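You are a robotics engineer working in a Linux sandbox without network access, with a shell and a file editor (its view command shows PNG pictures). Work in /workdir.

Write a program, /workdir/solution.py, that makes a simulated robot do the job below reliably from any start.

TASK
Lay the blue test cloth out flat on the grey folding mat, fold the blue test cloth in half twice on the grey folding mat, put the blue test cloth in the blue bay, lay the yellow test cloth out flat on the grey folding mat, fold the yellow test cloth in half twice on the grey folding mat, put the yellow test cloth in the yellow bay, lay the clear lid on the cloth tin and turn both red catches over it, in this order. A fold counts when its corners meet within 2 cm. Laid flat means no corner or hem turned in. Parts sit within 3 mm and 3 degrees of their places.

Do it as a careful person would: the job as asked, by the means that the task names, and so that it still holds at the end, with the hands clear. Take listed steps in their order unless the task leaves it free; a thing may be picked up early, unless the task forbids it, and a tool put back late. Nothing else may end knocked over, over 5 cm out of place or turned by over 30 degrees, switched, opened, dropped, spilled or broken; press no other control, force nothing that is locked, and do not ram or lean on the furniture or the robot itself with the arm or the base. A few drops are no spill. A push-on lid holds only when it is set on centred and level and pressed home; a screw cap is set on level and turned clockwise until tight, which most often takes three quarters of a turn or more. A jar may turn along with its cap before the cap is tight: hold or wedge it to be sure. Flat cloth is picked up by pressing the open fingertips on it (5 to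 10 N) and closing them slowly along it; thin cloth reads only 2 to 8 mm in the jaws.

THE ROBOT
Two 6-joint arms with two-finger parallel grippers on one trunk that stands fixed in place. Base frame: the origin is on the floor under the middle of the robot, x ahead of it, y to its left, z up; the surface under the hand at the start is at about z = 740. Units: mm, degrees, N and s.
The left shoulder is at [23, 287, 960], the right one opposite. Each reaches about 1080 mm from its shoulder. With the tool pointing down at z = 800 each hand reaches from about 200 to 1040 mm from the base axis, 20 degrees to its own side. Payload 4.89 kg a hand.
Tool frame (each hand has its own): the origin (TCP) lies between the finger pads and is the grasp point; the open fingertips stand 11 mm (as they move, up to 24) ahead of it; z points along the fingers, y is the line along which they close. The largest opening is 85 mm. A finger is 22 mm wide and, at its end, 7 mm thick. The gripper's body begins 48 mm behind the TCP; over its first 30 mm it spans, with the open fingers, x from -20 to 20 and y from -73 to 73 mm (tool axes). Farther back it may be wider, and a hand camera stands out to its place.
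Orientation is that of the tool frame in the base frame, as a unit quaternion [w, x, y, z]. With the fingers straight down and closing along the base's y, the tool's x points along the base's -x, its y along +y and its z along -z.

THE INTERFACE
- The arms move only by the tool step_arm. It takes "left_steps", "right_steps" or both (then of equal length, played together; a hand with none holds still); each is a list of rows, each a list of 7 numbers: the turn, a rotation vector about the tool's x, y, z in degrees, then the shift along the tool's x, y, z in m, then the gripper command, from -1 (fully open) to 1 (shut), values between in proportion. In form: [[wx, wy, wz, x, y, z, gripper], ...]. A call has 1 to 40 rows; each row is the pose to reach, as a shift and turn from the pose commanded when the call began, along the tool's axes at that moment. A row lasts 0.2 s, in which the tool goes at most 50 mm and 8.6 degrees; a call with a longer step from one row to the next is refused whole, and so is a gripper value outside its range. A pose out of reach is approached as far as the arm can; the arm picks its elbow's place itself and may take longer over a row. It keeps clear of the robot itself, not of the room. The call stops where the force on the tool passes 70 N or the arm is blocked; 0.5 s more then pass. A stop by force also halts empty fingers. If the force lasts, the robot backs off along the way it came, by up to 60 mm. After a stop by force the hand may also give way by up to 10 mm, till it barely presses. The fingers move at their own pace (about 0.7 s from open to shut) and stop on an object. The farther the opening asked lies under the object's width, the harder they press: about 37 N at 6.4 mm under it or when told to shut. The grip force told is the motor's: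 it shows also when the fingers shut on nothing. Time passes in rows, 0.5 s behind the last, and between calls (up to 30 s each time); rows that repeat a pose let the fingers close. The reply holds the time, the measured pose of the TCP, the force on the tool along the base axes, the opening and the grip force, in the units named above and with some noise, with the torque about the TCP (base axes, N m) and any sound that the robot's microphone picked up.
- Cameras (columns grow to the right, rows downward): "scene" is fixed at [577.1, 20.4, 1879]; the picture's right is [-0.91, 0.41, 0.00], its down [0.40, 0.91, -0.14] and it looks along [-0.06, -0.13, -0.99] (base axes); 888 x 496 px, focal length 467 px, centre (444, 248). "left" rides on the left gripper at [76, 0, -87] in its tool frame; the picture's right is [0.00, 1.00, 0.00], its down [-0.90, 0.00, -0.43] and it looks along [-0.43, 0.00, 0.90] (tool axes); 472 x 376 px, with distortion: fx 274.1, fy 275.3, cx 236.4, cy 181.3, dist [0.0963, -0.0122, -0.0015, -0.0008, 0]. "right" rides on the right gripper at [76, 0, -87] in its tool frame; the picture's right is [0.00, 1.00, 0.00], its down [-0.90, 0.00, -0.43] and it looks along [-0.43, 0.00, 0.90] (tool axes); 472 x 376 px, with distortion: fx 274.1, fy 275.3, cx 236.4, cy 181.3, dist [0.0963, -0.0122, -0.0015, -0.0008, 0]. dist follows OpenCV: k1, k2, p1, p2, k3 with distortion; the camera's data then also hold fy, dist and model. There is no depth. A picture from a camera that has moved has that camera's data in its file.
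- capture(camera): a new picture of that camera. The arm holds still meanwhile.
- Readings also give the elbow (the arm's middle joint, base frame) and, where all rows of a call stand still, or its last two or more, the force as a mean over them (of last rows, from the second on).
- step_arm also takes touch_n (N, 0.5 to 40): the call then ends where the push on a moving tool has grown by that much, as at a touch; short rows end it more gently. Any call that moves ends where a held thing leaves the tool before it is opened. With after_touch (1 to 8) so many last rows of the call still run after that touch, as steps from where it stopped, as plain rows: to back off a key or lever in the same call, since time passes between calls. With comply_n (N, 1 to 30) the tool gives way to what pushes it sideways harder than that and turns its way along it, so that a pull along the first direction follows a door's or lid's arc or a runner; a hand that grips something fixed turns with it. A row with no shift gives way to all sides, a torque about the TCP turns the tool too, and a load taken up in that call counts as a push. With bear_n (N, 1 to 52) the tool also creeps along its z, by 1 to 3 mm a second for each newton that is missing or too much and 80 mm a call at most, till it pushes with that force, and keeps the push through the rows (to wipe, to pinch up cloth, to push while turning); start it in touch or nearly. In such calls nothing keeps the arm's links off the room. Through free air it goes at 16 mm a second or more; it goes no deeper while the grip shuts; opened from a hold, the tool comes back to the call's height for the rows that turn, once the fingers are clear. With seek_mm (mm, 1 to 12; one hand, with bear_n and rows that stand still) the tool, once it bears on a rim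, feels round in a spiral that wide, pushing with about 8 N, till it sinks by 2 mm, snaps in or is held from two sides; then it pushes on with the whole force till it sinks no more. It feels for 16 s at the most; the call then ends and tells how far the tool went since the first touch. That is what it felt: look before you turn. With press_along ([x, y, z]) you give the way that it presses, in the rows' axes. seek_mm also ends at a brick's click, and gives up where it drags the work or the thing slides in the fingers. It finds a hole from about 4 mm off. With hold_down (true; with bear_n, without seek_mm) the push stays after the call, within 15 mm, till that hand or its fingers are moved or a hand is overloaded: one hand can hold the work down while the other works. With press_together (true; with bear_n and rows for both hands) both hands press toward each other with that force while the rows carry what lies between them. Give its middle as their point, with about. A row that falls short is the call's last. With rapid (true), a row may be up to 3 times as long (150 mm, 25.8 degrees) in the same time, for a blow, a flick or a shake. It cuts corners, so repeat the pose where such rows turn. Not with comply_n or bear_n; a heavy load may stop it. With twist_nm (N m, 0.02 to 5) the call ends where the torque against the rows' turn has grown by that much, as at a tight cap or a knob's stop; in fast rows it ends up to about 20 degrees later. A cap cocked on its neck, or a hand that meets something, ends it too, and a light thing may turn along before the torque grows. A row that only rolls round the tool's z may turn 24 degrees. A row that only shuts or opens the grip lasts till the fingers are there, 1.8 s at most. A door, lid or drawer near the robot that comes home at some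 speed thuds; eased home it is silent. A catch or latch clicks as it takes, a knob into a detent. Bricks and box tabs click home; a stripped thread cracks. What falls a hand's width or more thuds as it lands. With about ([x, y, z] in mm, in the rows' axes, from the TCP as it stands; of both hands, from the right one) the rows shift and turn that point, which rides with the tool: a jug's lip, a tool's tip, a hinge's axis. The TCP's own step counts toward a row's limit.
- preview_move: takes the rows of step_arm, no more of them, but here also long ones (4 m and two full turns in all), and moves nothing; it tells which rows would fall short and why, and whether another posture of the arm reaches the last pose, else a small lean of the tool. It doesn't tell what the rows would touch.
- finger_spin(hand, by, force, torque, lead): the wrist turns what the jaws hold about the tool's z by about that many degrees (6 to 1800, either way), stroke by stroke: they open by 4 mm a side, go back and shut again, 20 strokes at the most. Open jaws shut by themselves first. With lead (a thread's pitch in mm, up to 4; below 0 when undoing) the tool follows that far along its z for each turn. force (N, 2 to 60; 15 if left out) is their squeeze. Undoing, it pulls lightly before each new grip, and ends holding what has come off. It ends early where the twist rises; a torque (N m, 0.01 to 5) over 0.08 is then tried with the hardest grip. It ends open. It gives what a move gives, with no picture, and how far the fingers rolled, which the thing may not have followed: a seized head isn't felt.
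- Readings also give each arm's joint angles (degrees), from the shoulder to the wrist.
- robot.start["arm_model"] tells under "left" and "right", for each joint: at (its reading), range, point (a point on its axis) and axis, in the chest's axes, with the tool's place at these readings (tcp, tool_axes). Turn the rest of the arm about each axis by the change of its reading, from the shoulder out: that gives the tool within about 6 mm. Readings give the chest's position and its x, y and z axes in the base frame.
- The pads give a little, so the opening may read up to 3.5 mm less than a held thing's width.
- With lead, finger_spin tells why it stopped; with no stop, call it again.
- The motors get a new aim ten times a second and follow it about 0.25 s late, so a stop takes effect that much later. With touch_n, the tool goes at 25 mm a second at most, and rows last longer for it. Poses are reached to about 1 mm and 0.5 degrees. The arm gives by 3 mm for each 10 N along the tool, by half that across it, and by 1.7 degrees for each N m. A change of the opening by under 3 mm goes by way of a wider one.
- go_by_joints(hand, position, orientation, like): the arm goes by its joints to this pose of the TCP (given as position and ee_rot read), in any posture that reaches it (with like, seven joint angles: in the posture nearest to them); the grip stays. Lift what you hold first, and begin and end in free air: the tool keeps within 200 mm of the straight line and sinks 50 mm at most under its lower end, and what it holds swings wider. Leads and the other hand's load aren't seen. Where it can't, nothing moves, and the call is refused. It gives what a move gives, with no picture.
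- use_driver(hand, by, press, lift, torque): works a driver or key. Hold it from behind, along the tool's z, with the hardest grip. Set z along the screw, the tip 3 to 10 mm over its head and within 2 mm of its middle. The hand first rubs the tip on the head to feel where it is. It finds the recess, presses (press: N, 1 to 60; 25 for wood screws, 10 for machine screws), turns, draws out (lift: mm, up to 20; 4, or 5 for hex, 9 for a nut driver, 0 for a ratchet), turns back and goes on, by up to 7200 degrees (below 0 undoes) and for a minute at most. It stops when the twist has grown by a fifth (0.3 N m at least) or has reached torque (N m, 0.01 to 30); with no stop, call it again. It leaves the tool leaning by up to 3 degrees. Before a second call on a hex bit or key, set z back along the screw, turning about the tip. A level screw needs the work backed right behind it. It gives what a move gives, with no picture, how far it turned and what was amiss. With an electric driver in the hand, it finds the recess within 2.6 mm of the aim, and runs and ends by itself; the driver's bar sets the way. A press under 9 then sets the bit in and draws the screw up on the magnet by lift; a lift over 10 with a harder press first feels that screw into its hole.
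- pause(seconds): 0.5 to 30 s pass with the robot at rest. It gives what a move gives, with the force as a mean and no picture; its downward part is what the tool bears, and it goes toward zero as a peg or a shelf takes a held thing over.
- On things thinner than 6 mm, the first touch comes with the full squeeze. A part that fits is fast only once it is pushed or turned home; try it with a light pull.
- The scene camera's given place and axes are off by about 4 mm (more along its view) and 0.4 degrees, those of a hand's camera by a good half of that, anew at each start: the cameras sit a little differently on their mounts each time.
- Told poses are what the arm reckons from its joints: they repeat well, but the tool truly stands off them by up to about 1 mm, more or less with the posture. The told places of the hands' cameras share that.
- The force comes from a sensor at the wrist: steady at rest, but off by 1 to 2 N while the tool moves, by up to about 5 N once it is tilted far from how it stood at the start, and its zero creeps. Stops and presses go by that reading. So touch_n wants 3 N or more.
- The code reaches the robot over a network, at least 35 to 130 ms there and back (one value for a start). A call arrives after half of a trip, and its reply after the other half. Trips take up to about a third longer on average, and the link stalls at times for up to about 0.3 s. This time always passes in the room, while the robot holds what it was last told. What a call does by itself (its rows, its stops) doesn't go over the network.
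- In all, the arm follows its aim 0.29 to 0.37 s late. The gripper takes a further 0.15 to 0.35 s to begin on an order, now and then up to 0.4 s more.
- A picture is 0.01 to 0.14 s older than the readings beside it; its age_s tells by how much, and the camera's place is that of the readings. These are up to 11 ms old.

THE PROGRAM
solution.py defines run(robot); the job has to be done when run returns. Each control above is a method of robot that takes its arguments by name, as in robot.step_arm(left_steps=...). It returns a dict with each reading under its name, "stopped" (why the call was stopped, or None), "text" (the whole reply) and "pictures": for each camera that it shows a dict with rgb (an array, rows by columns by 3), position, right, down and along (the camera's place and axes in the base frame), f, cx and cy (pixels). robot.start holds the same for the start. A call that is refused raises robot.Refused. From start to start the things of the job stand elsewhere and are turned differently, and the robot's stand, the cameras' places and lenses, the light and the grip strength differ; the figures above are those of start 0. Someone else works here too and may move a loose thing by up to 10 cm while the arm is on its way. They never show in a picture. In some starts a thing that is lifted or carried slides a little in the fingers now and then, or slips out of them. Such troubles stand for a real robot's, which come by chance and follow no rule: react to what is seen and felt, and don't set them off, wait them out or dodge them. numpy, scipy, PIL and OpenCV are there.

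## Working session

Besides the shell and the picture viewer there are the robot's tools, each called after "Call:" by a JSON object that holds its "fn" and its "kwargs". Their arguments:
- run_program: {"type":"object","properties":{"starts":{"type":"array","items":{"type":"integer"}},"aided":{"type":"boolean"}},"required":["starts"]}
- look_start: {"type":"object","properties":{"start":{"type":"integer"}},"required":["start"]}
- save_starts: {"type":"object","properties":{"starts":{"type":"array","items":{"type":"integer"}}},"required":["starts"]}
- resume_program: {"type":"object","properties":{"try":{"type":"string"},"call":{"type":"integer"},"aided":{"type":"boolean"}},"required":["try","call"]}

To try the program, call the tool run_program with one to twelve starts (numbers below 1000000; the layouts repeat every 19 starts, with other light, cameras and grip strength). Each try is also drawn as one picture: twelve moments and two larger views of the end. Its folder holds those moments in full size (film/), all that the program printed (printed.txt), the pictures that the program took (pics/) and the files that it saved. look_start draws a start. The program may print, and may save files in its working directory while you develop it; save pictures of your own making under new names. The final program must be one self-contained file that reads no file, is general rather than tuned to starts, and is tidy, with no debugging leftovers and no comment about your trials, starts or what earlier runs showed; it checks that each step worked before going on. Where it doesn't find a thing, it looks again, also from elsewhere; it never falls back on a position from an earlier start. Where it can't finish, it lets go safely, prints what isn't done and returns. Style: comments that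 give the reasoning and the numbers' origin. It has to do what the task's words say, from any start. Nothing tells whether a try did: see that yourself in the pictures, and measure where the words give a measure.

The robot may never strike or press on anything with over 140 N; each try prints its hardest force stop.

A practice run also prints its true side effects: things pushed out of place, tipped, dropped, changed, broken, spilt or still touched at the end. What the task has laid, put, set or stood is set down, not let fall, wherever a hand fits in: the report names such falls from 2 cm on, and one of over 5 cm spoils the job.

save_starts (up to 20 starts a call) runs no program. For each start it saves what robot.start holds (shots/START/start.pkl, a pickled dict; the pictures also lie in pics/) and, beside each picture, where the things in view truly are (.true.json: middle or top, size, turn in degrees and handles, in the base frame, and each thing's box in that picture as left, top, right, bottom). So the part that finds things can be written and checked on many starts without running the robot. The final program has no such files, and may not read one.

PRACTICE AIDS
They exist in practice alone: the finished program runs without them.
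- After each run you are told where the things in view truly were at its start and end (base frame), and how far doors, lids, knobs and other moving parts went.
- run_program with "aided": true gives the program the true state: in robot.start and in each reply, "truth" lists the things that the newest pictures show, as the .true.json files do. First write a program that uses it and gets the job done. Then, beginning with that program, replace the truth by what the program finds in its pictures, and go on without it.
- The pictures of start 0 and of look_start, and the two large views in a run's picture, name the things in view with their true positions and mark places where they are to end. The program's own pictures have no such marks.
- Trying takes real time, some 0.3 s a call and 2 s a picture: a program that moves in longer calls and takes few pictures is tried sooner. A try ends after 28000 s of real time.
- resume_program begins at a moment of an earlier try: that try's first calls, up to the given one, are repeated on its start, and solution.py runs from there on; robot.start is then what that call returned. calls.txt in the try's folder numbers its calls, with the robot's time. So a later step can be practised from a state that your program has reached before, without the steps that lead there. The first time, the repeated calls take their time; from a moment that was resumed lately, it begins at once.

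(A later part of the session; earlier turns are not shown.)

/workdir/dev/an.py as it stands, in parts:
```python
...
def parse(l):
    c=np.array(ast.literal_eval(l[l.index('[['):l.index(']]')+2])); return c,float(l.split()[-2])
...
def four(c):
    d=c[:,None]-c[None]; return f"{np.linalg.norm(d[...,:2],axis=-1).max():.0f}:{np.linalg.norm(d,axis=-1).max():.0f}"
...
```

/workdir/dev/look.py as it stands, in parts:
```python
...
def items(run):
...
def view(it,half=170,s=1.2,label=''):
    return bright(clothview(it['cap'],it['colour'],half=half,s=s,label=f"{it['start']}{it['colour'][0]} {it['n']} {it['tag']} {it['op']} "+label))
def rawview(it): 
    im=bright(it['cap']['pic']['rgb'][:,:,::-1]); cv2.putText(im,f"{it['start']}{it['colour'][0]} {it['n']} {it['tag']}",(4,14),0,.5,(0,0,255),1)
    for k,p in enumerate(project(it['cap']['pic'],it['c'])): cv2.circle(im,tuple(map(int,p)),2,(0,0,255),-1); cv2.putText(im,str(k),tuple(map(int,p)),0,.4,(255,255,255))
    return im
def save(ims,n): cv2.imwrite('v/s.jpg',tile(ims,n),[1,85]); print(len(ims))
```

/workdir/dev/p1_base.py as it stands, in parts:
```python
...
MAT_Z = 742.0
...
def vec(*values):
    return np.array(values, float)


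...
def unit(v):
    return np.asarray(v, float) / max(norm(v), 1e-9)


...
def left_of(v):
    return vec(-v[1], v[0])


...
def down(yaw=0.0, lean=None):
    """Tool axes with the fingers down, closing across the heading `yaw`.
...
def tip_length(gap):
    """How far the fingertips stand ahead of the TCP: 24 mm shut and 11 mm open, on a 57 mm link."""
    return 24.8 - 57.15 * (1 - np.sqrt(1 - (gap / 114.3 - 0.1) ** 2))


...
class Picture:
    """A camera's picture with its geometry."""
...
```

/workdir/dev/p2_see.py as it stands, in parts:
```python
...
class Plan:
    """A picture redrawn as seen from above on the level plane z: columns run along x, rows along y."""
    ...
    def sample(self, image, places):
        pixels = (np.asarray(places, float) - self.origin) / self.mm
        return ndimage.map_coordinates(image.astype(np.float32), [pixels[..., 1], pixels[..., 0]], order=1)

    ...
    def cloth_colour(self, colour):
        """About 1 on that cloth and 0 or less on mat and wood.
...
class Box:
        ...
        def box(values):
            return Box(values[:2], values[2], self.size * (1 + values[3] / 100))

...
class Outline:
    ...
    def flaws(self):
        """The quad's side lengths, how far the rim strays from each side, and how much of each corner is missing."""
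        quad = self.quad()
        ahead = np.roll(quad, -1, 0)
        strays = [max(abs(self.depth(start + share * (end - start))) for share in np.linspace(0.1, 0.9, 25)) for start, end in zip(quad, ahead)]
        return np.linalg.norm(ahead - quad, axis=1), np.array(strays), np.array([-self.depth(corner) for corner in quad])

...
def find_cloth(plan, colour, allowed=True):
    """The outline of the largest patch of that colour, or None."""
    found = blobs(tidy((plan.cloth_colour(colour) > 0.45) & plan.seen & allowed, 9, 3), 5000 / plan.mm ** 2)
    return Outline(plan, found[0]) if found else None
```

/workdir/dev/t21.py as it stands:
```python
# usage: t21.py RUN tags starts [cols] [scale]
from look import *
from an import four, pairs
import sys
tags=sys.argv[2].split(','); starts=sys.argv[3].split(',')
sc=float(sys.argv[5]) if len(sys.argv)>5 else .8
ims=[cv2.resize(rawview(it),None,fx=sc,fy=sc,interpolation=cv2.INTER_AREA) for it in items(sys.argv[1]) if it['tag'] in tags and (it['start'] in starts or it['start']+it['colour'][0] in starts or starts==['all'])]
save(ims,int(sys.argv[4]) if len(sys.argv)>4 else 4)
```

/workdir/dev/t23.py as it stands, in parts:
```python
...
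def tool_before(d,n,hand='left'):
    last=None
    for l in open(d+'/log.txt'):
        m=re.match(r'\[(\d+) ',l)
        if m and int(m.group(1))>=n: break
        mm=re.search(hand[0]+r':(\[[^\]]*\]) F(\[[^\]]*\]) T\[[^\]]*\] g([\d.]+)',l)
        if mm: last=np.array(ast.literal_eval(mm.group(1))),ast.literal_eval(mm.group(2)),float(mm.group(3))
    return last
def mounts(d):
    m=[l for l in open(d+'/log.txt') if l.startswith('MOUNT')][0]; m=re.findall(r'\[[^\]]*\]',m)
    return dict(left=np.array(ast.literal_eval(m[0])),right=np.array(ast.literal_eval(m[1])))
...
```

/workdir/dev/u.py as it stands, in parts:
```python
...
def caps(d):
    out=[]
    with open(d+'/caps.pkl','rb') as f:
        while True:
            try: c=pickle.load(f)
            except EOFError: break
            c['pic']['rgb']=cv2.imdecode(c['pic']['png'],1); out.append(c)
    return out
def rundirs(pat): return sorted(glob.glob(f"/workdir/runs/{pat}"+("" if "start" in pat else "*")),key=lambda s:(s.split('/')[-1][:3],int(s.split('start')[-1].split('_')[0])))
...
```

View /workdir/dev/v/s.jpg

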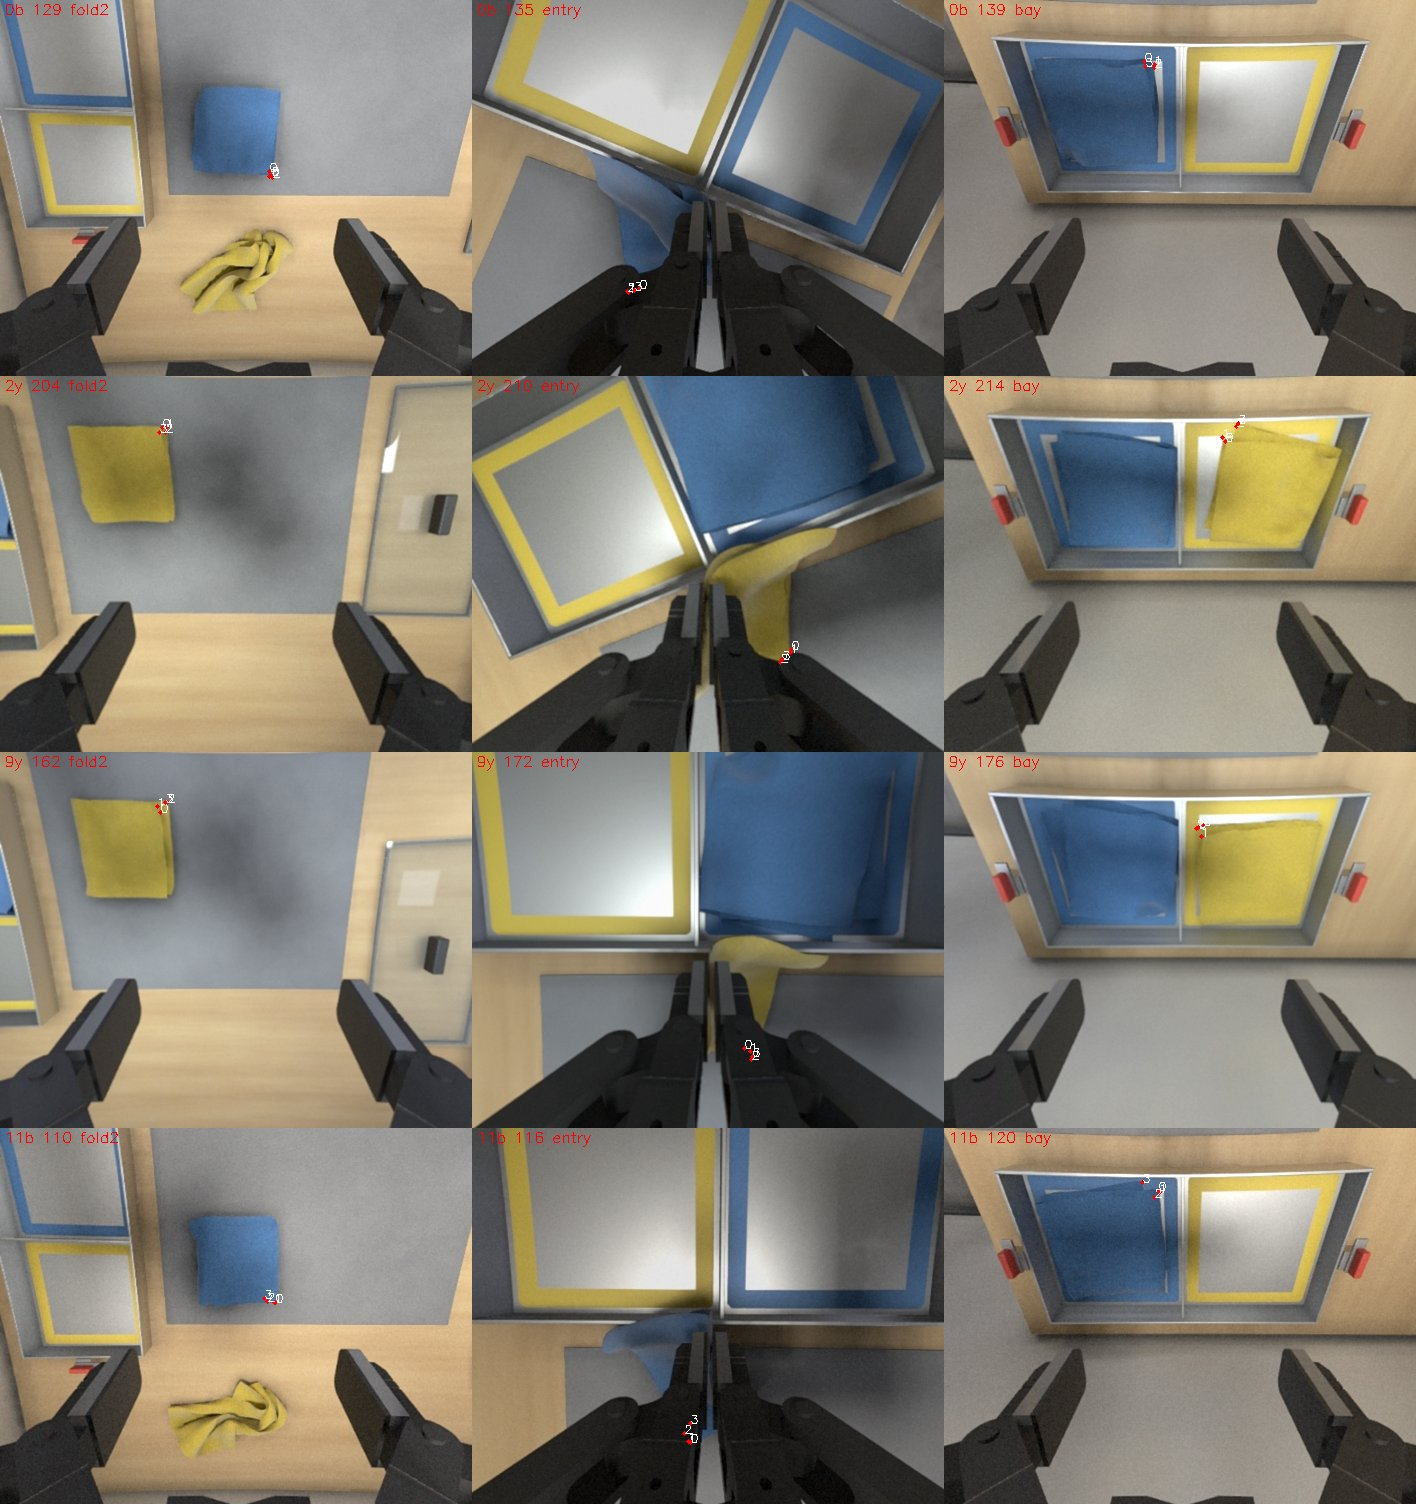

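```bash
cd /workdir/dev; cat > t27.py <<'E'
import glob,numpy as np
from u import rundirs
from an import parse,four
for d in rundirs('0[345]'):
    try: L=open(d+'/log.txt').read().split('\n')
    except: continue
    src=open(d+'/solution.py').read()
    kind='openside' if 'middle of their open side' in src else 'vertex'
    prev=None; kw=''; g=''
    for l in L:
        w=l.split()
        if l.startswith('KW'): kw=' '.join(x for x in w[1:] if '4=' in x or 'stow' in x or 'press' in x)
        if l.startswith('GRIP'): g=w[1]
        if l.startswith('TRUE'):
            try: c=parse(l)[0]
            except: continue
            if w[1] in('bay','stow','stowed') and prev is not None and int(four(prev).split(':')[0])<35:
                print(d.split('/')[-1],w[2],kind,four(prev),'->',four(c),'gap',g,kw, np.round(c-np.r_[c[:,:2].mean(0),744])[np.argsort(c[:,2])].astype(int).tolist())
            if w[1] in('fold2','press2'): prev=c
E
python3 t27.py
```

```text
040_start1 blue openside 22:22 -> 124:132 gap 1.5 bite4=46 lean4=22 [[-11, -90, 1], [6, 32, 27], [16, 31, 36], [-12, 27, 62]]
040_start3 yellow openside 17:21 -> 123:124 gap 2.0 bite4=46 lean4=22 [[0, -59, 5], [-3, -61, 6], [-1, 62, 23], [3, 57, 31]]
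040_start7 yellow openside 19:19 -> 151:153 gap 1.5 bite4=38 lean4=22 [[12, -73, 9], [-2, -75, 11], [-4, 76, 37], [-6, 71, 41]]
041_start0 yellow openside 23:34 -> 40:43 gap 2.9 side4=0 step4=2 force4=7 bite4=38 lean4=22 [[8, 2, 1], [13, -12, 1], [-5, -6, 2], [-15, 17, 17]]
041_start2 yellow openside 33:34 -> 39:39 gap 3.1 side4=0 step4=0.5 force4=7 bite4=46 lean4=22 [[-15, 13, 2], [9, -18, 3], [9, -6, 6], [-2, 12, 10]]
041_start7 blue openside 21:34 -> 121:124 gap 3.0 side4=1 step4=2 force4=7 bite4=38 lean4=22 [[-5, 56, 1], [3, 36, 1], [5, -28, 14], [-3, -64, 30]]
041_start9 blue openside 13:13 -> 39:39 gap 2.5 side4=0 step4=2 force4=7 bite4=46 lean4=22 [[-2, 6, 1], [8, -26, 1], [0, 10, 2], [-6, 10, 6]]
041_start10 yellow openside 26:31 -> 150:151 gap 2.3 side4=1 step4=0.5 force4=7 bite4=38 lean4=22 [[-12, 76, 1], [-11, 60, 1], [19, -63, 7], [5, -73, 17]]
041_start11 yellow openside 34:34 -> 207:207 gap 3.0 side4=1 step4=0.5 force4=7 bite4=46 lean4=22 [[-37, 100, -1], [24, -98, 2], [5, 88, 13], [7, -89, 31]]
041_start12 yellow openside 20:27 -> 33:34 gap 2.3 side4=0 step4=0.5 force4=7 bite4=38 lean4=22 [[-1, -5, 2], [-3, 15, 5], [0, -18, 11], [3, 7, 17]]
041_start13 blue openside 24:28 -> 42:42 gap 2.3 side4=0 step4=0.5 force4=7 bite4=46 lean4=22 [[-2, 8, 1], [-1, -12, 5], [-12, 19, 5], [14, -14, 6]]
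041_start13 yellow openside 25:27 -> 26:26 gap 3.1 side4=0 step4=0.5 force4=7 bite4=38 lean4=22 [[-1, 1, 1], [2, 7, 4], [-7, 7, 5], [6, -15, 11]]
041_start15 blue openside 22:23 -> 163:163 gap 2.9 side4=1 step4=0.5 force4=7 bite4=46 lean4=22 [[36, 109, 1], [6, -36, 1], [-18, -32, 1], [-26, -42, 5]]
050_start0 blue vertex 8:12 -> 27:29 gap 7.2 side4=0 step4=1 force4=7 bite4=38 lean4=22 out4=2 tilt4=18 high4=80 [[-3, 14, 1], [-1, -10, 2], [-1, 8, 3], [4, -12, 11]]
050_start2 blue vertex 15:16 -> 28:28 gap 3.1 side4=0 step4=1 force4=7 bite4=38 lean4=22 out4=7 tilt4=18 high4=120 [[-8, 10, 1], [-3, 7, 3], [5, -15, 4], [6, -2, 7]]
050_start3 blue vertex 29:29 -> 23:23 gap 0.0 side4=0 step4=1 force4=7 bite4=38 lean4=22 out4=7 tilt4=5 high4=80 [[-5, -13, -1], [5, 6, -1], [2, 9, -1], [-2, -3, 3]]
050_start5 blue vertex 21:22 -> 12:12 gap 3.2 side4=0 step4=1 force4=7 bite4=38 lean4=22 out4=7 tilt4=5 high4=80 [[1, 2, 2], [5, -5, 2], [-3, 4, 2], [-2, -1, 7]]
050_start9 blue vertex 13:13 -> 8:8 gap 2.2 side4=0 step4=1 force4=7 bite4=38 lean4=22 out4=2 tilt4=18 high4=120 [[-2, 2, 1], [4, 0, 1], [2, -4, 2], [-4, 1, 3]]
050_start11 blue vertex 17:18 -> 19:21 gap 3.3 side4=0 step4=1 force4=7 bite4=38 lean4=22 out4=7 tilt4=18 high4=80 [[8, -2, 8], [4, -5, 9], [-10, 4, 17], [-1, 4, 21]]
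050_start14 blue vertex 31:31 -> 16:19 gap 2.1 side4=0 step4=1 force4=7 bite4=38 lean4=22 out4=7 tilt4=5 high4=120 [[-6, 0, 1], [7, 2, 1], [7, 2, 2], [-8, -4, 12]]
050_start16 blue vertex 20:23 -> 26:30 gap 2.8 side4=0 step4=1 force4=7 bite4=38 lean4=22 out4=2 tilt4=18 high4=120 [[3, 2, 1], [-13, 10, 1], [2, -10, 4], [9, -4, 15]]
050_start18 blue vertex 30:30 -> 38:40 gap 2.5 side4=0 step4=1 force4=7 bite4=38 lean4=22 out4=2 tilt4=5 high4=120 [[-13, 20, 1], [2, -3, 1], [11, -2, 1], [1, -15, 15]]
053_start0 blue vertex 11:12 -> 12:13 gap 2.0 side4=0 step4=1 force4=7 bite4=38 lean4=22 press1=1 press2=0 stow=drag spin4=25 [[-6, 2, 2], [5, 0, 7], [5, -2, 7], [-5, 0, 11]]
053_start2 blue vertex 17:22 -> 22:22 gap 2.5 side4=0 step4=1 force4=7 bite4=38 lean4=22 press1=1 press2=1 stow=hang spin4=25 [[-7, -7, 1], [9, 8, 4], [4, 4, 6], [-6, -5, 8]]
053_start2 yellow vertex 13:13 -> 22:23 gap 2.8 side4=0 step4=1 force4=7 bite4=38 lean4=22 press1=0 press2=0 stow=drag spin4=25 [[-9, -6, 1], [8, 8, 2], [6, 5, 3], [-6, -8, 11]]
053_start3 blue vertex 21:21 -> 38:39 gap 2.0 side4=0 step4=1 force4=7 bite4=38 lean4=22 press1=1 press2=0 stow=hang spin4=25 [[-8, -6, 12], [24, 0, 16], [-2, -2, 19], [-13, 8, 25]]
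053_start9 blue vertex 22:22 -> 50:50 gap 2.5 side4=0 step4=1 force4=7 bite4=38 lean4=22 press1=1 press2=0 stow=hang spin4=25 [[9, 4, 4], [-17, -13, 5], [-16, -5, 6], [25, 14, 10]]
053_start9 yellow vertex 16:18 -> 10:15 gap 4.0 side4=0 step4=1 force4=7 bite4=38 lean4=22 press1=1 press2=1 stow=drag spin4=0 [[5, 3, 1], [-4, 1, 9], [-2, 3, 9], [2, -6, 13]]
053_start11 blue vertex 20:20 -> 21:21 gap 3.7 side4=0 step4=1 force4=7 bite4=38 lean4=22 press1=0 press2=0 stow=drag spin4=0 [[6, 0, 1], [6, -2, 1], [-12, 8, 1], [0, -7, 4]]
```

```bash
cd /workdir/dev; grep -h "TRUE fold1\|TRUE press\|TRUE fold2\|TRUE bay" /workdir/runs/053*/log.txt | awk '{print $2,$3,$NF}' | tr '\n' ';'; echo; grep -h "TRUE fold2" /workdir/runs/050*/log.txt | awk '{print $NF}' | tr '\n' ' '; python3 t21.py 050 open4,shut4 0,2,9,14 4 0.8; python3 - <<'E'
from u import *
c=caps(rundirs('053_start0')[0])
print([t for t in c[-1]['truth'].values() if 'cloth' in t['name']][:2])
E
```

```text
fold1 blue 752.0;press1 blue 752.0;fold2 blue 767.0;bay blue 770.0;fold1 yellow 758.0;fold2 yellow 777.0;press2 yellow 769.0;bay yellow 797.0;fold1 blue 758.0;press1 blue 758.0;fold2 blue 787.0;press2 blue 780.0;bay blue 781.0;fold1 yellow 760.0;fold2 yellow 774.0;press2 yellow 774.0;bay yellow 806.0;fold1 blue 762.0;fold2 blue 775.0;bay blue 769.0;fold1 blue 757.0;press1 blue 758.0;fold2 blue 767.0;press2 blue 765.0;bay blue 773.0;fold1 yellow 751.0;fold2 yellow 763.0;bay yellow 765.0;fold1 blue 764.0;fold1 blue 754.0;press1 blue 754.0;fold2 blue 765.0;bay blue 781.0;fold1 blue 755.0;press1 blue 755.0;fold2 blue 767.0;bay blue 770.0;fold1 yellow 754.0;press1 yellow 754.0;fold2 yellow 759.0;press2 yellow 756.0;bay yellow 757.0;
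769.0 766.0 774.0 787.0 774.0 770.0 768.0 775.0 793.0 772.0 788.0 774.0 8
[{'name': 'blue test cloth', 'centre': [493.0, -440.0, 748.0], 'corners': [[557.0, -512.0, 746.0], [558.0, -374.0, 751.0], [421.0, -377.0, 745.0], [435.0, -498.0, 764.0]], 'top_z': 770.0, 'own_corners': [[547.0, -372.0, 746.0], [558.0, -374.0, 751.0], [558.0, -377.0, 751.0], [548.0, -375.0, 755.0]], 'lies_open': 0.26}, {'name': 'yellow test cloth', 'centre': [685.0, -449.0, 755.0], 'corners': [[765.0, -391.0, 748.0], [601.0, -407.0, 760.0], [628.0, -507.0, 745.0], [749.0, -508.0, 763.0]], 'top_z': 797.0, 'own_corners': [[640.0, -388.0, 745.0], [601.0, -407.0, 760.0], [599.0, -410.0, 746.0], [680.0, -379.0, 752.0]], 'lies_open': 0.27}]
```

View /workdir/dev/v/s.jpg

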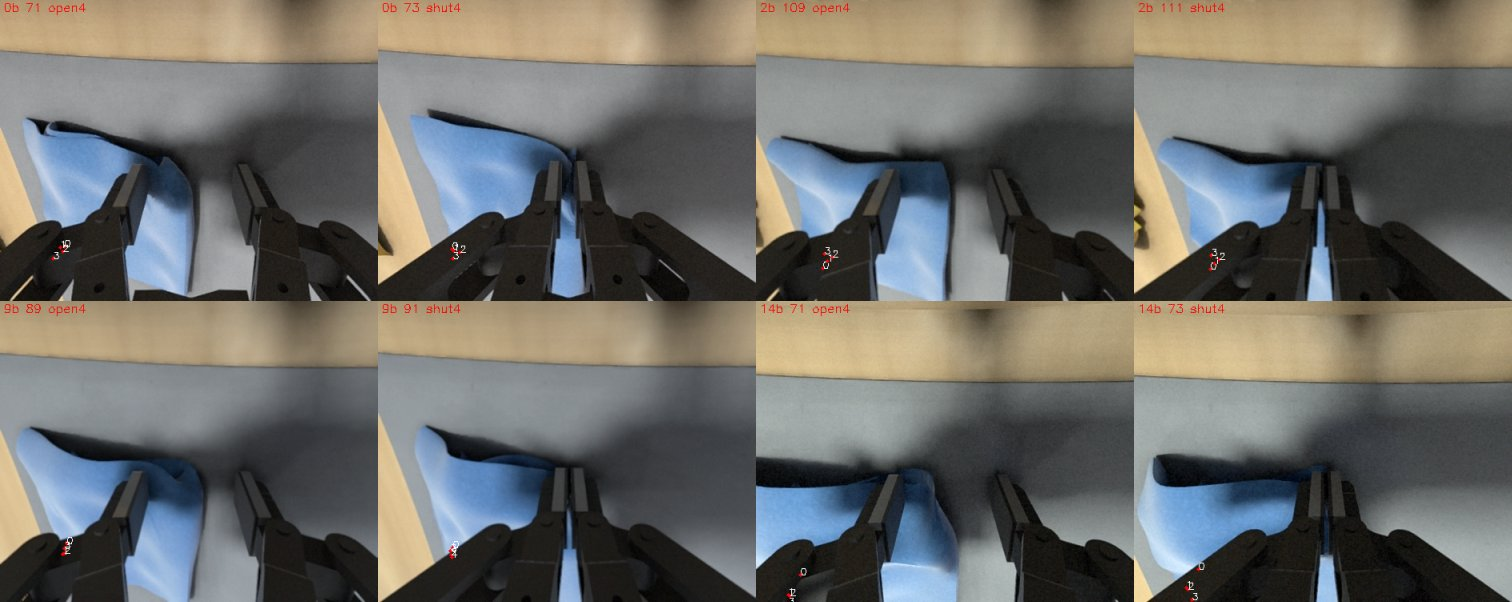

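```bash
cd /workdir/dev; cat > t28.py <<'E'
from t23 import *
exec(open('p2_see.py').read())
def hems(plan, colour, feet, inward):
    depths = np.arange(-20, 24, 0.5)
    found = []
    for foot in feet:
        lines = foot + np.outer(np.arange(-5, 5.1), left_of(inward))[:, None] + np.outer(depths, inward)
        cloth = plan.sample(plan.cloth_colour(colour), lines).mean(0)
        light = plan.sample(plan.light, lines).mean(0)
        outer = depths[np.argmax(cloth > (cloth[:10].mean() + cloth[-30:].mean()) / 2)]
        drop = -ndimage.gaussian_filter1d(light, 1.5, order=1) * (depths > outer + 2)
        found.append((outer, depths[drop.argmax()], drop.max()))
    return np.array(found)
ims=[]
if __name__=='__main__':
  last={}
  for it in items(sys.argv[1]):
    if it['tag'] not in('rock','drag'): continue
    c=it['cap']; p,F,g=tool_before(it['dir'],it['n'])
    j=json.load(open(it['dir']+'/pics/000_left.json'))
    told0=np.array([j['right'],j['down'],j['along']]); told=np.array([c['pic'][k] for k in('right','down','along')])
    R=told.T@told0@down(); L=tip_length(g); pic=Picture(c['pic'],mounts(it['dir'])['left'])
    E=p+R@np.array([7,0,L]); inward=-unit(R[:2,0])
    plan=Plan(pic,E,vec(60,60),z=MAT_Z+1.2,mm=.5)
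    h=hems(plan,it['colour'],[E[:2]+s*12*left_of(inward) for s in(-1,1)],inward)
    if it['tag']=='drag': last=(E,h); continue
    print(it['start'],it['colour'],'upright b',np.round(last[1][:,0]+(last[0]-E)[:2]@inward,1),'oblique b',h[:,0],'t',h[:,1],'str',h[:,2].round(3),'| upright t',np.round(last[1][:,1]+(last[0]-E)[:2]@inward,1),last[1][:,2].round(3),'z',E[2].round(1))
E
python3 t28.py 053
```

```text
0 blue upright b [-6.7 -6.2] oblique b [-7.  -6.5] t [3.  1.5] str [0.072 0.065] | upright t [-2.7 -3.2] [0.011 0.021] z 744.3
0 yellow upright b [-8.3 -8.3] oblique b [-8.5 -8. ] t [4.5 4. ] str [0.085 0.066] | upright t [2.2 3.2] [0.042 0.022] z 743.3
1 blue upright b [-5.9 -6.4] oblique b [-5.5 -5. ] t [5.5 3.5] str [0.095 0.048] | upright t [-0.9 -0.4] [0.028 0.026] z 744.9
1 yellow upright b [-5.1 -5.1] oblique b [-4. -4.] t [2.5 2.5] str [0.057 0.081] | upright t [ 1.9 -2.6] [0.011 0.02 ] z 745.0
2 blue upright b [-6.2 -6.2] oblique b [-5. -5.] t [3.  3.5] str [0.124 0.123] | upright t [ 1.8 -1.2] [0.025 0.034] z 743.7
2 yellow upright b [-6.5 -6. ] oblique b [-6. -5.] t [6. 5.] str [0.155 0.168] | upright t [ 3.  -1.5] [0.037 0.013] z 745.0
3 blue upright b [-7. -7.] oblique b [-7. -7.] t [3.5 3.5] str [0.097 0.096] | upright t [-4.5  0.5] [0.017 0.021] z 743.6
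9 blue upright b [-6.6 -6.6] oblique b [-7. -7.] t [8.5 5.5] str [0.13  0.098] | upright t [7.9 3.4] [0.031 0.025] z 743.3
9 yellow upright b [-7. -7.] oblique b [-7. -7.] t [4.  4.5] str [0.082 0.111] | upright t [-1.  2.] [0.021 0.021] z 743.4
11 blue upright b [-6.8 -7.3] oblique b [-8.  -8.5] t [1.5 1.5] str [0.167 0.159] | upright t [-1.3 -0.3] [0.017 0.016] z 743.7
```

```bash
cd /workdir/dev; for r in 053 052 050; do for d in /workdir/runs/${r}_*; do grep -h -A1 "^TRUE \(it\|smooth\)" $d/log.txt | awk -v d=${d##*/} '/^TRUE/{o=$(NF-1); z=$NF; t=$2} /^FLAWS/{if(o>0.935) print d,t,o,z-742,$0}' ; done; done | sed 's/FLAWS//' | cut -c1-150 | sort -k3,3 | head -80
```

```text
050_start11 it3 0.94 23  92.7 [273.0, 258.9, 268.0, 263.4] [6.5, 1.0, 3.9, 1.9] [9.0, 2.3, 1.8, 9.0]
050_start7 smooth 0.94 24  91.0 [244.2, 257.9, 274.6, 283.5] [6.8, 4.9, 13.7, 1.5] [11.4, 12.4, 26.8, 3.5]
053_start2 it5 0.94 18  92.4 [262.2, 277.8, 275.4, 254.3] [6.4, 3.5, 4.9, 6.4] [14.0, 11.6, 9.3, 14.4]
053_start9 it4 0.94 17  92.5 [270.4, 259.6, 270.3, 260.1] [2.5, 0.7, 2.3, 1.2] [4.7, 2.8, -4.3, 7.2]
050_start16 smooth 0.95 23  93.0 [253.2, 280.2, 271.0, 262.4] [5.3, 2.4, 3.8, 14.1] [9.4, 10.5, 11.2, 4.7]
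050_start18 it4 0.95 25  93.7 [264.0, 268.9, 270.1, 273.9] [5.2, 1.1, 5.4, 2.7] [16.0, 1.6, 24.8, 10.0]
050_start2 it5 0.95 24  93.0 [264.8, 254.5, 273.0, 278.0] [2.4, 1.9, 5.0, 6.3] [3.4, 6.0, 1.5, 23.7]
053_start11 it6 0.95 17  94.0 [273.7, 263.0, 266.5, 271.4] [4.5, 1.1, 4.0, 1.5] [3.5, 3.0, 8.8, 6.2]
053_start2 it4 0.95 20  93.4 [272.1, 264.8, 261.5, 272.3] [4.5, 4.1, 6.6, 1.5] [7.1, 11.9, -0.7, 18.4]
053_start3 it6 0.95 17  92.6 [272.4, 254.8, 273.6, 264.1] [4.1, 1.6, 2.5, 3.1] [4.8, -2.0, 5.1, 12.9]
053_start9 it3 0.95 16  92.1 [268.8, 258.3, 274.6, 256.3] [1.5, 3.5, 3.1, 1.4] [0.1, 6.0, 0.6, -2.0]
050_start14 it2 0.96 11  96.1 [266.7, 273.1, 275.9, 269.3] [2.9, 1.9, 3.6, 1.3] [1.7, 8.9, 1.5, 9.3]
050_start18 it5 0.96 15  93.7 [267.5, 257.4, 272.3, 275.8] [0.9, 1.1, 7.2, 3.0] [0.8, 6.4, 4.8, 22.3]
050_start7 it3 0.96 24  92.5 [268.2, 258.9, 275.7, 258.7] [1.7, 1.8, 7.5, 1.7] [5.8, 7.9, 0.6, 2.5]
053_start0 smooth 0.96 15  94.6 [262.7, 276.8, 269.3, 268.8] [1.9, 1.8, 2.5, 1.1] [4.8, 8.4, 8.6, 9.4]
053_start1 it3 0.96 17  94.3 [271.6, 276.3, 267.6, 262.4] [1.1, 2.0, 6.0, 2.1] [5.6, 1.9, 17.0, 19.6]
053_start3 smooth 0.96 26  93.9 [253.7, 275.9, 270.5, 273.2] [5.8, 1.0, 3.3, 4.0] [13.6, 2.0, 1.5, 8.6]
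053_start9 smooth 0.96 13  94.5 [264.4, 265.3, 271.6, 272.9] [2.9, 1.9, 1.8, 1.8] [1.4, 3.1, 5.2, 4.6]
050_start0 it2 0.97 12  95.2 [268.3, 268.6, 275.4, 266.1] [3.1, 3.2, 2.8, 1.4] [0.5, 8.9, 5.4, 0.2]
050_start16 it4 0.97 15  94.9 [269.7, 276.6, 272.8, 259.1] [0.9, 1.7, 4.5, 1.3] [4.9, 7.5, 11.6, -0.6]
050_start3 it4 0.97 21  95.4 [267.8, 279.9, 275.1, 259.5] [1.9, 0.9, 5.9, 2.5] [9.0, 7.5, 3.7, 7.6]
050_start9 it4 0.97 13  94.8 [265.1, 278.8, 274.0, 259.8] [0.9, 1.1, 3.0, 1.7] [2.4, 3.1, 9.4, -0.1]
053_start0 it7 0.97 19  94.1 [269.0, 255.2, 269.5, 281.2] [2.5, 1.2, 1.3, 2.2] [15.3, 1.8, 6.6, 4.8]
053_start0 smooth 0.97 18  95.0 [270.2, 271.3, 265.2, 273.1] [2.1, 9.6, 2.4, 2.3] [4.5, 2.7, 10.2, 9.5]
053_start2 smooth 0.97 13  96.7 [267.2, 276.5, 275.4, 270.8] [2.4, 1.1, 2.6, 2.5] [2.4, 3.5, 9.4, 10.0]
053_start2 smooth 0.97 17  95.2 [261.4, 266.4, 273.1, 280.1] [1.2, 1.9, 4.5, 2.3] [1.4, 3.8, 8.5, 13.2]
053_start3 it3 0.97 14  94.9 [267.8, 270.8, 267.8, 277.0] [3.3, 8.2, 7.6, 3.9] [8.3, 5.0, 23.2, 15.0]
053_start3 it4 0.97 16  95.4 [269.2, 258.4, 277.5, 277.0] [3.8, 3.6, 1.4, 1.3] [1.5, 15.8, 3.0, 3.2]
050_start11 smooth 0.98 15  95.0 [275.5, 266.9, 257.0, 280.1] [2.0, 4.5, 3.4, 0.8] [5.9, 3.3, 10.8, 7.7]
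050_start15 smooth 0.98 23  95.3 [273.4, 270.6, 258.7, 278.5] [2.9, 4.1, 2.5, 2.3] [7.2, 5.5, 13.7, 3.2]
050_start2 smooth 0.98 11  95.7 [267.8, 273.0, 269.2, 272.2] [2.0, 2.5, 1.8, 1.8] [3.7, 4.3, 6.0, 10.2]
050_start9 smooth 0.98 6  96.1 [268.4, 274.4, 267.4, 273.0] [1.8, 1.5, 1.0, 0.8] [2.8, 3.7, 5.0, 1.9]
053_start0 smooth 0.98 9  96.5 [274.2, 270.4, 266.4, 276.5] [2.3, 1.9, 2.3, 2.4] [11.4, 10.5, 4.2, 5.4]
053_start3 it5 0.98 13  95.2 [275.2, 275.1, 267.7, 262.5] [3.4, 0.7, 5.0, 4.1] [15.7, 4.4, 2.6, 6.9]
053_start3 it7 0.98 18  96.5 [274.9, 257.1, 274.7, 282.4] [5.5, 2.4, 1.6, 2.4] [16.2, 2.9, 9.6, 1.9]
053_start3 smooth 0.98 13  96.2 [266.5, 273.8, 271.9, 273.1] [4.2, 2.7, 1.4, 1.3] [1.2, 16.0, 5.4, 0.9]
053_start3 smooth 0.98 19  96.4 [271.9, 275.4, 263.4, 276.3] [2.3, 3.8, 4.6, 1.2] [8.7, 5.5, 11.9, 1.5]
053_start3 smooth 0.98 20  96.6 [272.4, 272.2, 263.4, 278.7] [1.1, 0.7, 5.8, 2.9] [2.4, 2.5, 0.4, 12.7]
053_start8 smooth 0.98 15  96.6 [275.6, 263.5, 271.7, 279.4] [4.8, 2.1, 2.2, 2.3] [13.4, 9.6, 4.6, 6.1]
053_start9 it2 0.98 22  97.5 [271.9, 277.0, 268.4, 275.1] [2.7, 0.5, 1.9, 4.2] [5.1, 4.8, 1.1, 9.6]
050_start0 smooth 0.99 12  96.4 [271.7, 272.7, 269.7, 270.5] [2.5, 2.7, 1.9, 1.1] [-0.7, 8.3, 3.3, 1.7]
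050_start16 smooth 0.99 9  96.4 [270.5, 272.3, 272.3, 269.1] [2.1, 1.4, 1.9, 1.3] [3.0, 4.2, 8.2, 2.1]
050_start18 smooth 0.99 12  97.4 [270.2, 273.6, 272.5, 274.8] [1.1, 1.1, 1.4, 1.2] [2.1, 2.8, 4.3, 9.7]
050_start18 smooth 0.99 18  96.3 [266.8, 272.6, 272.2, 276.3] [3.2, 3.4, 1.7, 1.5] [7.4, 1.0, 16.6, 8.5]
050_start5 it3 0.99 13  96.4 [268.2, 271.3, 269.1, 277.9] [1.5, 1.8, 2.1, 1.7] [5.9, 6.3, 9.6, 4.2]
053_start1 it2 0.99 17  96.6 [270.9, 273.9, 271.6, 270.7] [2.3, 2.3, 2.9, 1.9] [2.7, 7.4, 4.4, 8.0]
053_start11 smooth 0.99 16  96.8 [272.2, 273.9, 269.6, 271.1] [1.3, 0.7, 2.1, 0.9] [0.9, 2.8, 4.6, 4.8]
053_start3 smooth 0.99 11  96.2 [266.2, 272.4, 271.3, 278.6] [2.5, 5.2, 5.8, 2.5] [6.0, 1.0, 19.2, 10.9]
050_start11 smooth 1.0 20  96.9 [272.1, 275.4, 269.7, 272.2] [3.4, 0.7, 2.2, 1.2] [6.1, 8.0, 2.2, 4.5]
050_start14 smooth 1.0 11  97.8 [271.4, 276.3, 272.2, 274.3] [3.0, 1.4, 1.9, 0.9] [1.8, 7.1, 2.1, 9.3]
050_start15 it3 1.0 9  97.1 [269.7, 274.2, 272.7, 272.2] [1.4, 1.6, 0.7, 1.1] [3.5, 7.3, 2.9, 0.7]
050_start3 smooth 1.0 14  97.6 [268.2, 274.7, 275.9, 273.4] [0.9, 1.1, 1.0, 1.8] [5.1, 4.7, 0.9, 9.4]
050_start7 smooth 1.0 20  96.8 [271.3, 275.3, 268.1, 273.6] [3.3, 2.6, 0.6, 1.3] [5.0, 8.2, 2.9, 4.6]
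053_start0 smooth 1.0 9  97.4 [267.7, 273.6, 271.6, 278.3] [1.6, 2.6, 2.5, 1.3] [3.5, 4.6, 3.4, 4.5]
053_start1 smooth 1.0 13  97.6 [271.2, 273.2, 274.4, 274.5] [1.8, 1.1, 3.2, 2.8] [3.3, -0.3, 12.5, 11.4]
053_start2 smooth 1.0 13  97.7 [273.0, 274.0, 273.5, 273.2] [2.9, 1.4, 1.3, 1.6] [2.8, 7.8, 3.8, 15.0]
053_start9 smooth 1.0 12  97.1 [269.1, 269.8, 274.8, 274.5] [3.8, 0.7, 1.2, 1.5] [1.7, 2.3, 4.6, 5.6]
```

```bash
cd /workdir/dev; cat > t29.py <<'E'
from t23 import *
from an import pairs,four
exec(open('p2_see.py').read())
np.set_printoptions(linewidth=200,suppress=True)
for run in sys.argv[2:]:
  for it in items(run):
    if it['tag']!=sys.argv[1]: continue
    try: m=mounts(it['dir'])['right']
    except: m=np.zeros(6)
    pic=Picture(it['cap']['pic'],m)
    t=it['cap']['truth'].get(it['colour']+' test cloth')
    if not t: continue
    plan=Plan(pic,t['centre'],vec(200,130 if sys.argv[1]=='fold2' else 150),z=MAT_Z+3)
    g=np.median(plan.rgb[(plan.cloth_colour('blue')<.3)&(plan.cloth_colour('yellow')<.3)&plan.seen],0)
    plan=Plan(pic,t['centre'],vec(200,130 if sys.argv[1]=='fold2' else 150),z=MAT_Z+3,grey=g)
    o=find_cloth(plan,it['colour'])
    if not o: continue
    l,s,c=o.flaws(); box=np.sort(cv2.minAreaRect(o.points.astype(np.float32))[1])
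    print(run,it['start'].rjust(2),it['colour'][0],(pairs if sys.argv[1]=='fold1' else four)(it['c']).ljust(14),round(o.area/274**2*100,1),l.round(),s.round(),c.round(),box.round())
E
python3 t29.py fold1 050 052 053; python3 t29.py fold2 050 052 053
```

```text
050  0 b 7:8/23:37      51.0 [138. 276. 138. 275.] [1. 1. 1. 3.] [3. 3. 2. 6.] [140. 281.]
050  2 b 12:12/6:6      51.2 [137. 282. 140. 272.] [2. 1. 3. 2.] [ 8.  3.  4. 10.] [140. 281.]
050  3 b 4:10/6:6       50.8 [138. 276. 139. 272.] [1. 1. 1. 1.] [8. 2. 4. 7.] [140. 276.]
050  4 b 234:234/94:94  66.3 [257. 123. 284. 266.] [ 7. 19.  4. 11.] [14. 15. -3. 25.] [249. 276.]
050  4 b 234:234/94:94  66.4 [257. 123. 284. 266.] [ 7. 19.  4. 11.] [14. 15. -2. 25.] [249. 276.]
050  5 b 4:7/24:24      50.8 [139. 278. 135. 277.] [1. 1. 4. 3.] [7. 3. 4. 9.] [139. 281.]
050  7 b 9:10/5:16      50.6 [140. 276. 136. 271.] [1. 1. 1. 1.] [4. 6. 1. 5.] [140. 278.]
050  9 b 7:7/4:5        51.9 [140. 278. 138. 279.] [0. 1. 1. 1.] [4. 2. 3. 5.] [140. 280.]
050 11 b 3:10/16:17     51.1 [138. 276. 139. 275.] [1. 1. 3. 2.] [ 5.  4.  2. 11.] [140. 280.]
050 14 b 3:3/25:31      51.8 [139. 281. 137. 280.] [1. 1. 1. 1.] [3. 3. 1. 7.] [140. 284.]
050 15 b 3:3/8:10       51.4 [137. 276. 139. 278.] [1. 1. 2. 1.] [ 5.  0. -0.  3.] [140. 280.]
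050 16 b 2:4/14:17      51.2 [138. 273. 139. 278.] [1. 2. 1. 2.] [6. 2. 2. 2.] [141. 279.]
050 18 b 4:4/12:17      49.9 [137. 275. 136. 272.] [3. 2. 2. 2.] [ 3. 15.  3.  6.] [140. 277.]
053  0 b 4:4/2:5        50.8 [138. 276. 136. 277.] [1. 2. 1. 2.] [5. 2. 4. 3.] [139. 277.]
053  0 y 15:15/21:21    50.4 [132. 278. 139. 280.] [2. 0. 2. 4.] [ 7. 11.  2. 12.] [139. 282.]
053  1 b 2:8/7:11       50.1 [136. 274. 138. 271.] [1. 1. 1. 2.] [3. 1. 2. 7.] [139. 275.]
053  1 y 3:3/4:4        50.7 [137. 277. 138. 274.] [1. 2. 2. 2.] [4. 9. 5. 5.] [140. 278.]
053  2 b 16:18/6:6      50.6 [136. 277. 138. 274.] [1. 1. 1. 2.] [8. 7. 4. 5.] [140. 277.]
053  2 y 2:8/5:5        50.9 [138. 276. 138. 275.] [0. 2. 2. 2.] [4. 4. 2. 9.] [141. 278.]
053  3 b 254:254/230:230 92.5 [265. 275. 239. 277.] [5. 3. 3. 1.] [12.  8.  8.  2.] [264. 283.]
053  3 b 9:9/9:9        51.0 [135. 276. 138. 280.] [0. 1. 1. 1.] [3. 1. 5. 5.] [139. 281.]
053  9 b 3:3/2:10       50.9 [137. 275. 137. 276.] [2. 2. 1. 1.] [3. 4. 3. 5.] [139. 278.]
053  9 y 5:9/7:13       51.2 [137. 279. 138. 276.] [1. 1. 0. 2.] [2. 3. 4. 6.] [140. 279.]
053 11 b 4:10/4:4       50.1 [137. 278. 136. 270.] [1. 1. 3. 2.] [ 3.  5. 15.  4.] [138. 280.]
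050  0 b 8:12           26.3 [138. 139. 144. 141.] [1. 4. 1. 1.] [ 4. 11.  7.  5.] [142. 144.]
050  2 b 15:16          26.1 [141. 140. 139. 137.] [1. 2. 1. 2.] [ 5.  6. -1.  6.] [143. 143.]
050  3 b 29:29          25.3 [135. 138. 141. 136.] [3. 2. 2. 1.] [5. 8. 3. 7.] [141. 141.]
050  4 b 215:215        33.8 [187. 107. 244. 163.] [13. 20. 13. 20.] [26.  8. 25. 33.] [143. 261.]
050  5 b 21:22          25.9 [139. 135. 139. 143.] [1. 5. 2. 3.] [9. 4. 2. 6.] [142. 144.]
050  7 b 75:76          23.3 [124. 169. 110. 129.] [13.  5.  4.  6.] [11. 19.  9. 10.] [128. 165.]
050  9 b 13:13          26.5 [145. 142. 139. 140.] [3. 5. 1. 1.] [ 4. 14.  6.  5.] [143. 145.]
050 11 b 17:18          25.4 [144. 131. 143. 133.] [1. 2. 3. 1.] [6. 6. 5. 7.] [136. 147.]
050 14 b 31:31          26.6 [136. 138. 144. 148.] [5. 5. 3. 4.] [10.  8. 10.  6.] [144. 147.]
050 15 b 67:68          24.4 [134. 147. 134. 128.] [7. 7. 7. 8.] [ 9. 13. 13.  9.] [145. 148.]
050 16 b 20:23          26.4 [140. 138. 140. 144.] [3. 5. 3. 2.] [9. 5. 2. 6.] [144. 146.]
050 18 b 30:30          26.4 [139. 138. 145. 141.] [3. 5. 2. 3.] [ 8. 11.  9.  4.] [144. 148.]
053  0 b 11:12          26.1 [133. 139. 145. 143.] [3. 4. 2. 1.] [7. 8. 9. 3.] [144. 144.]
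053  0 y 76:76          26.1 [148. 136. 138. 138.] [7. 2. 4. 3.] [12.  3.  3.  8.] [145. 147.]
053  1 b 87:87          21.0 [107. 151. 102. 138.] [10.  7.  8.  6.] [13. 16.  8.  9.] [119. 163.]
053  1 y 79:79          29.8 [151. 143. 148. 162.] [12.  7.  8.  7.] [11. 20.  7. 16.] [163. 164.]
053  2 b 18:23          25.3 [140. 134. 135. 143.] [1. 5. 3. 5.] [ 5.  8.  6. 11.] [141. 144.]
053  2 y 13:13          26.1 [141. 138. 139. 140.] [1. 4. 1. 1.] [3. 3. 7. 6.] [141. 142.]
053  3 b 21:21          26.7 [139. 141. 143. 143.] [1. 2. 1. 3.] [ 4.  5.  7. 11.] [144. 144.]
053  9 b 22:22          26.0 [138. 140. 139. 141.] [4. 6. 2. 0.] [ 3.  8. 13.  6.] [143. 144.]
053  9 y 17:19          25.9 [138. 141. 136. 141.] [0. 1. 1. 2.] [3. 2. 3. 9.] [140. 141.]
053 11 b 20:20          26.3 [136. 147. 137. 140.] [1. 7. 2. 1.] [7. 5. 4. 6.] [143. 148.]
```

```bash
cd /workdir/dev; cat > t30.py <<'E'
from look import *
ims=[]
for it in items(sys.argv[1]):
    if it['tag']!='hang': continue
    im=rawview(it)[0:310,140:340].copy(); im=cv2.resize(im,None,fx=1.45,fy=1.45,interpolation=cv2.INTER_CUBIC)
    cv2.putText(im,f"{it['start']}{it['colour'][0]}",(4,14),0,.5,(0,0,255),1); ims.append(im)
save(ims,5)
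E
python3 t30.py 053
```

```text
10
```

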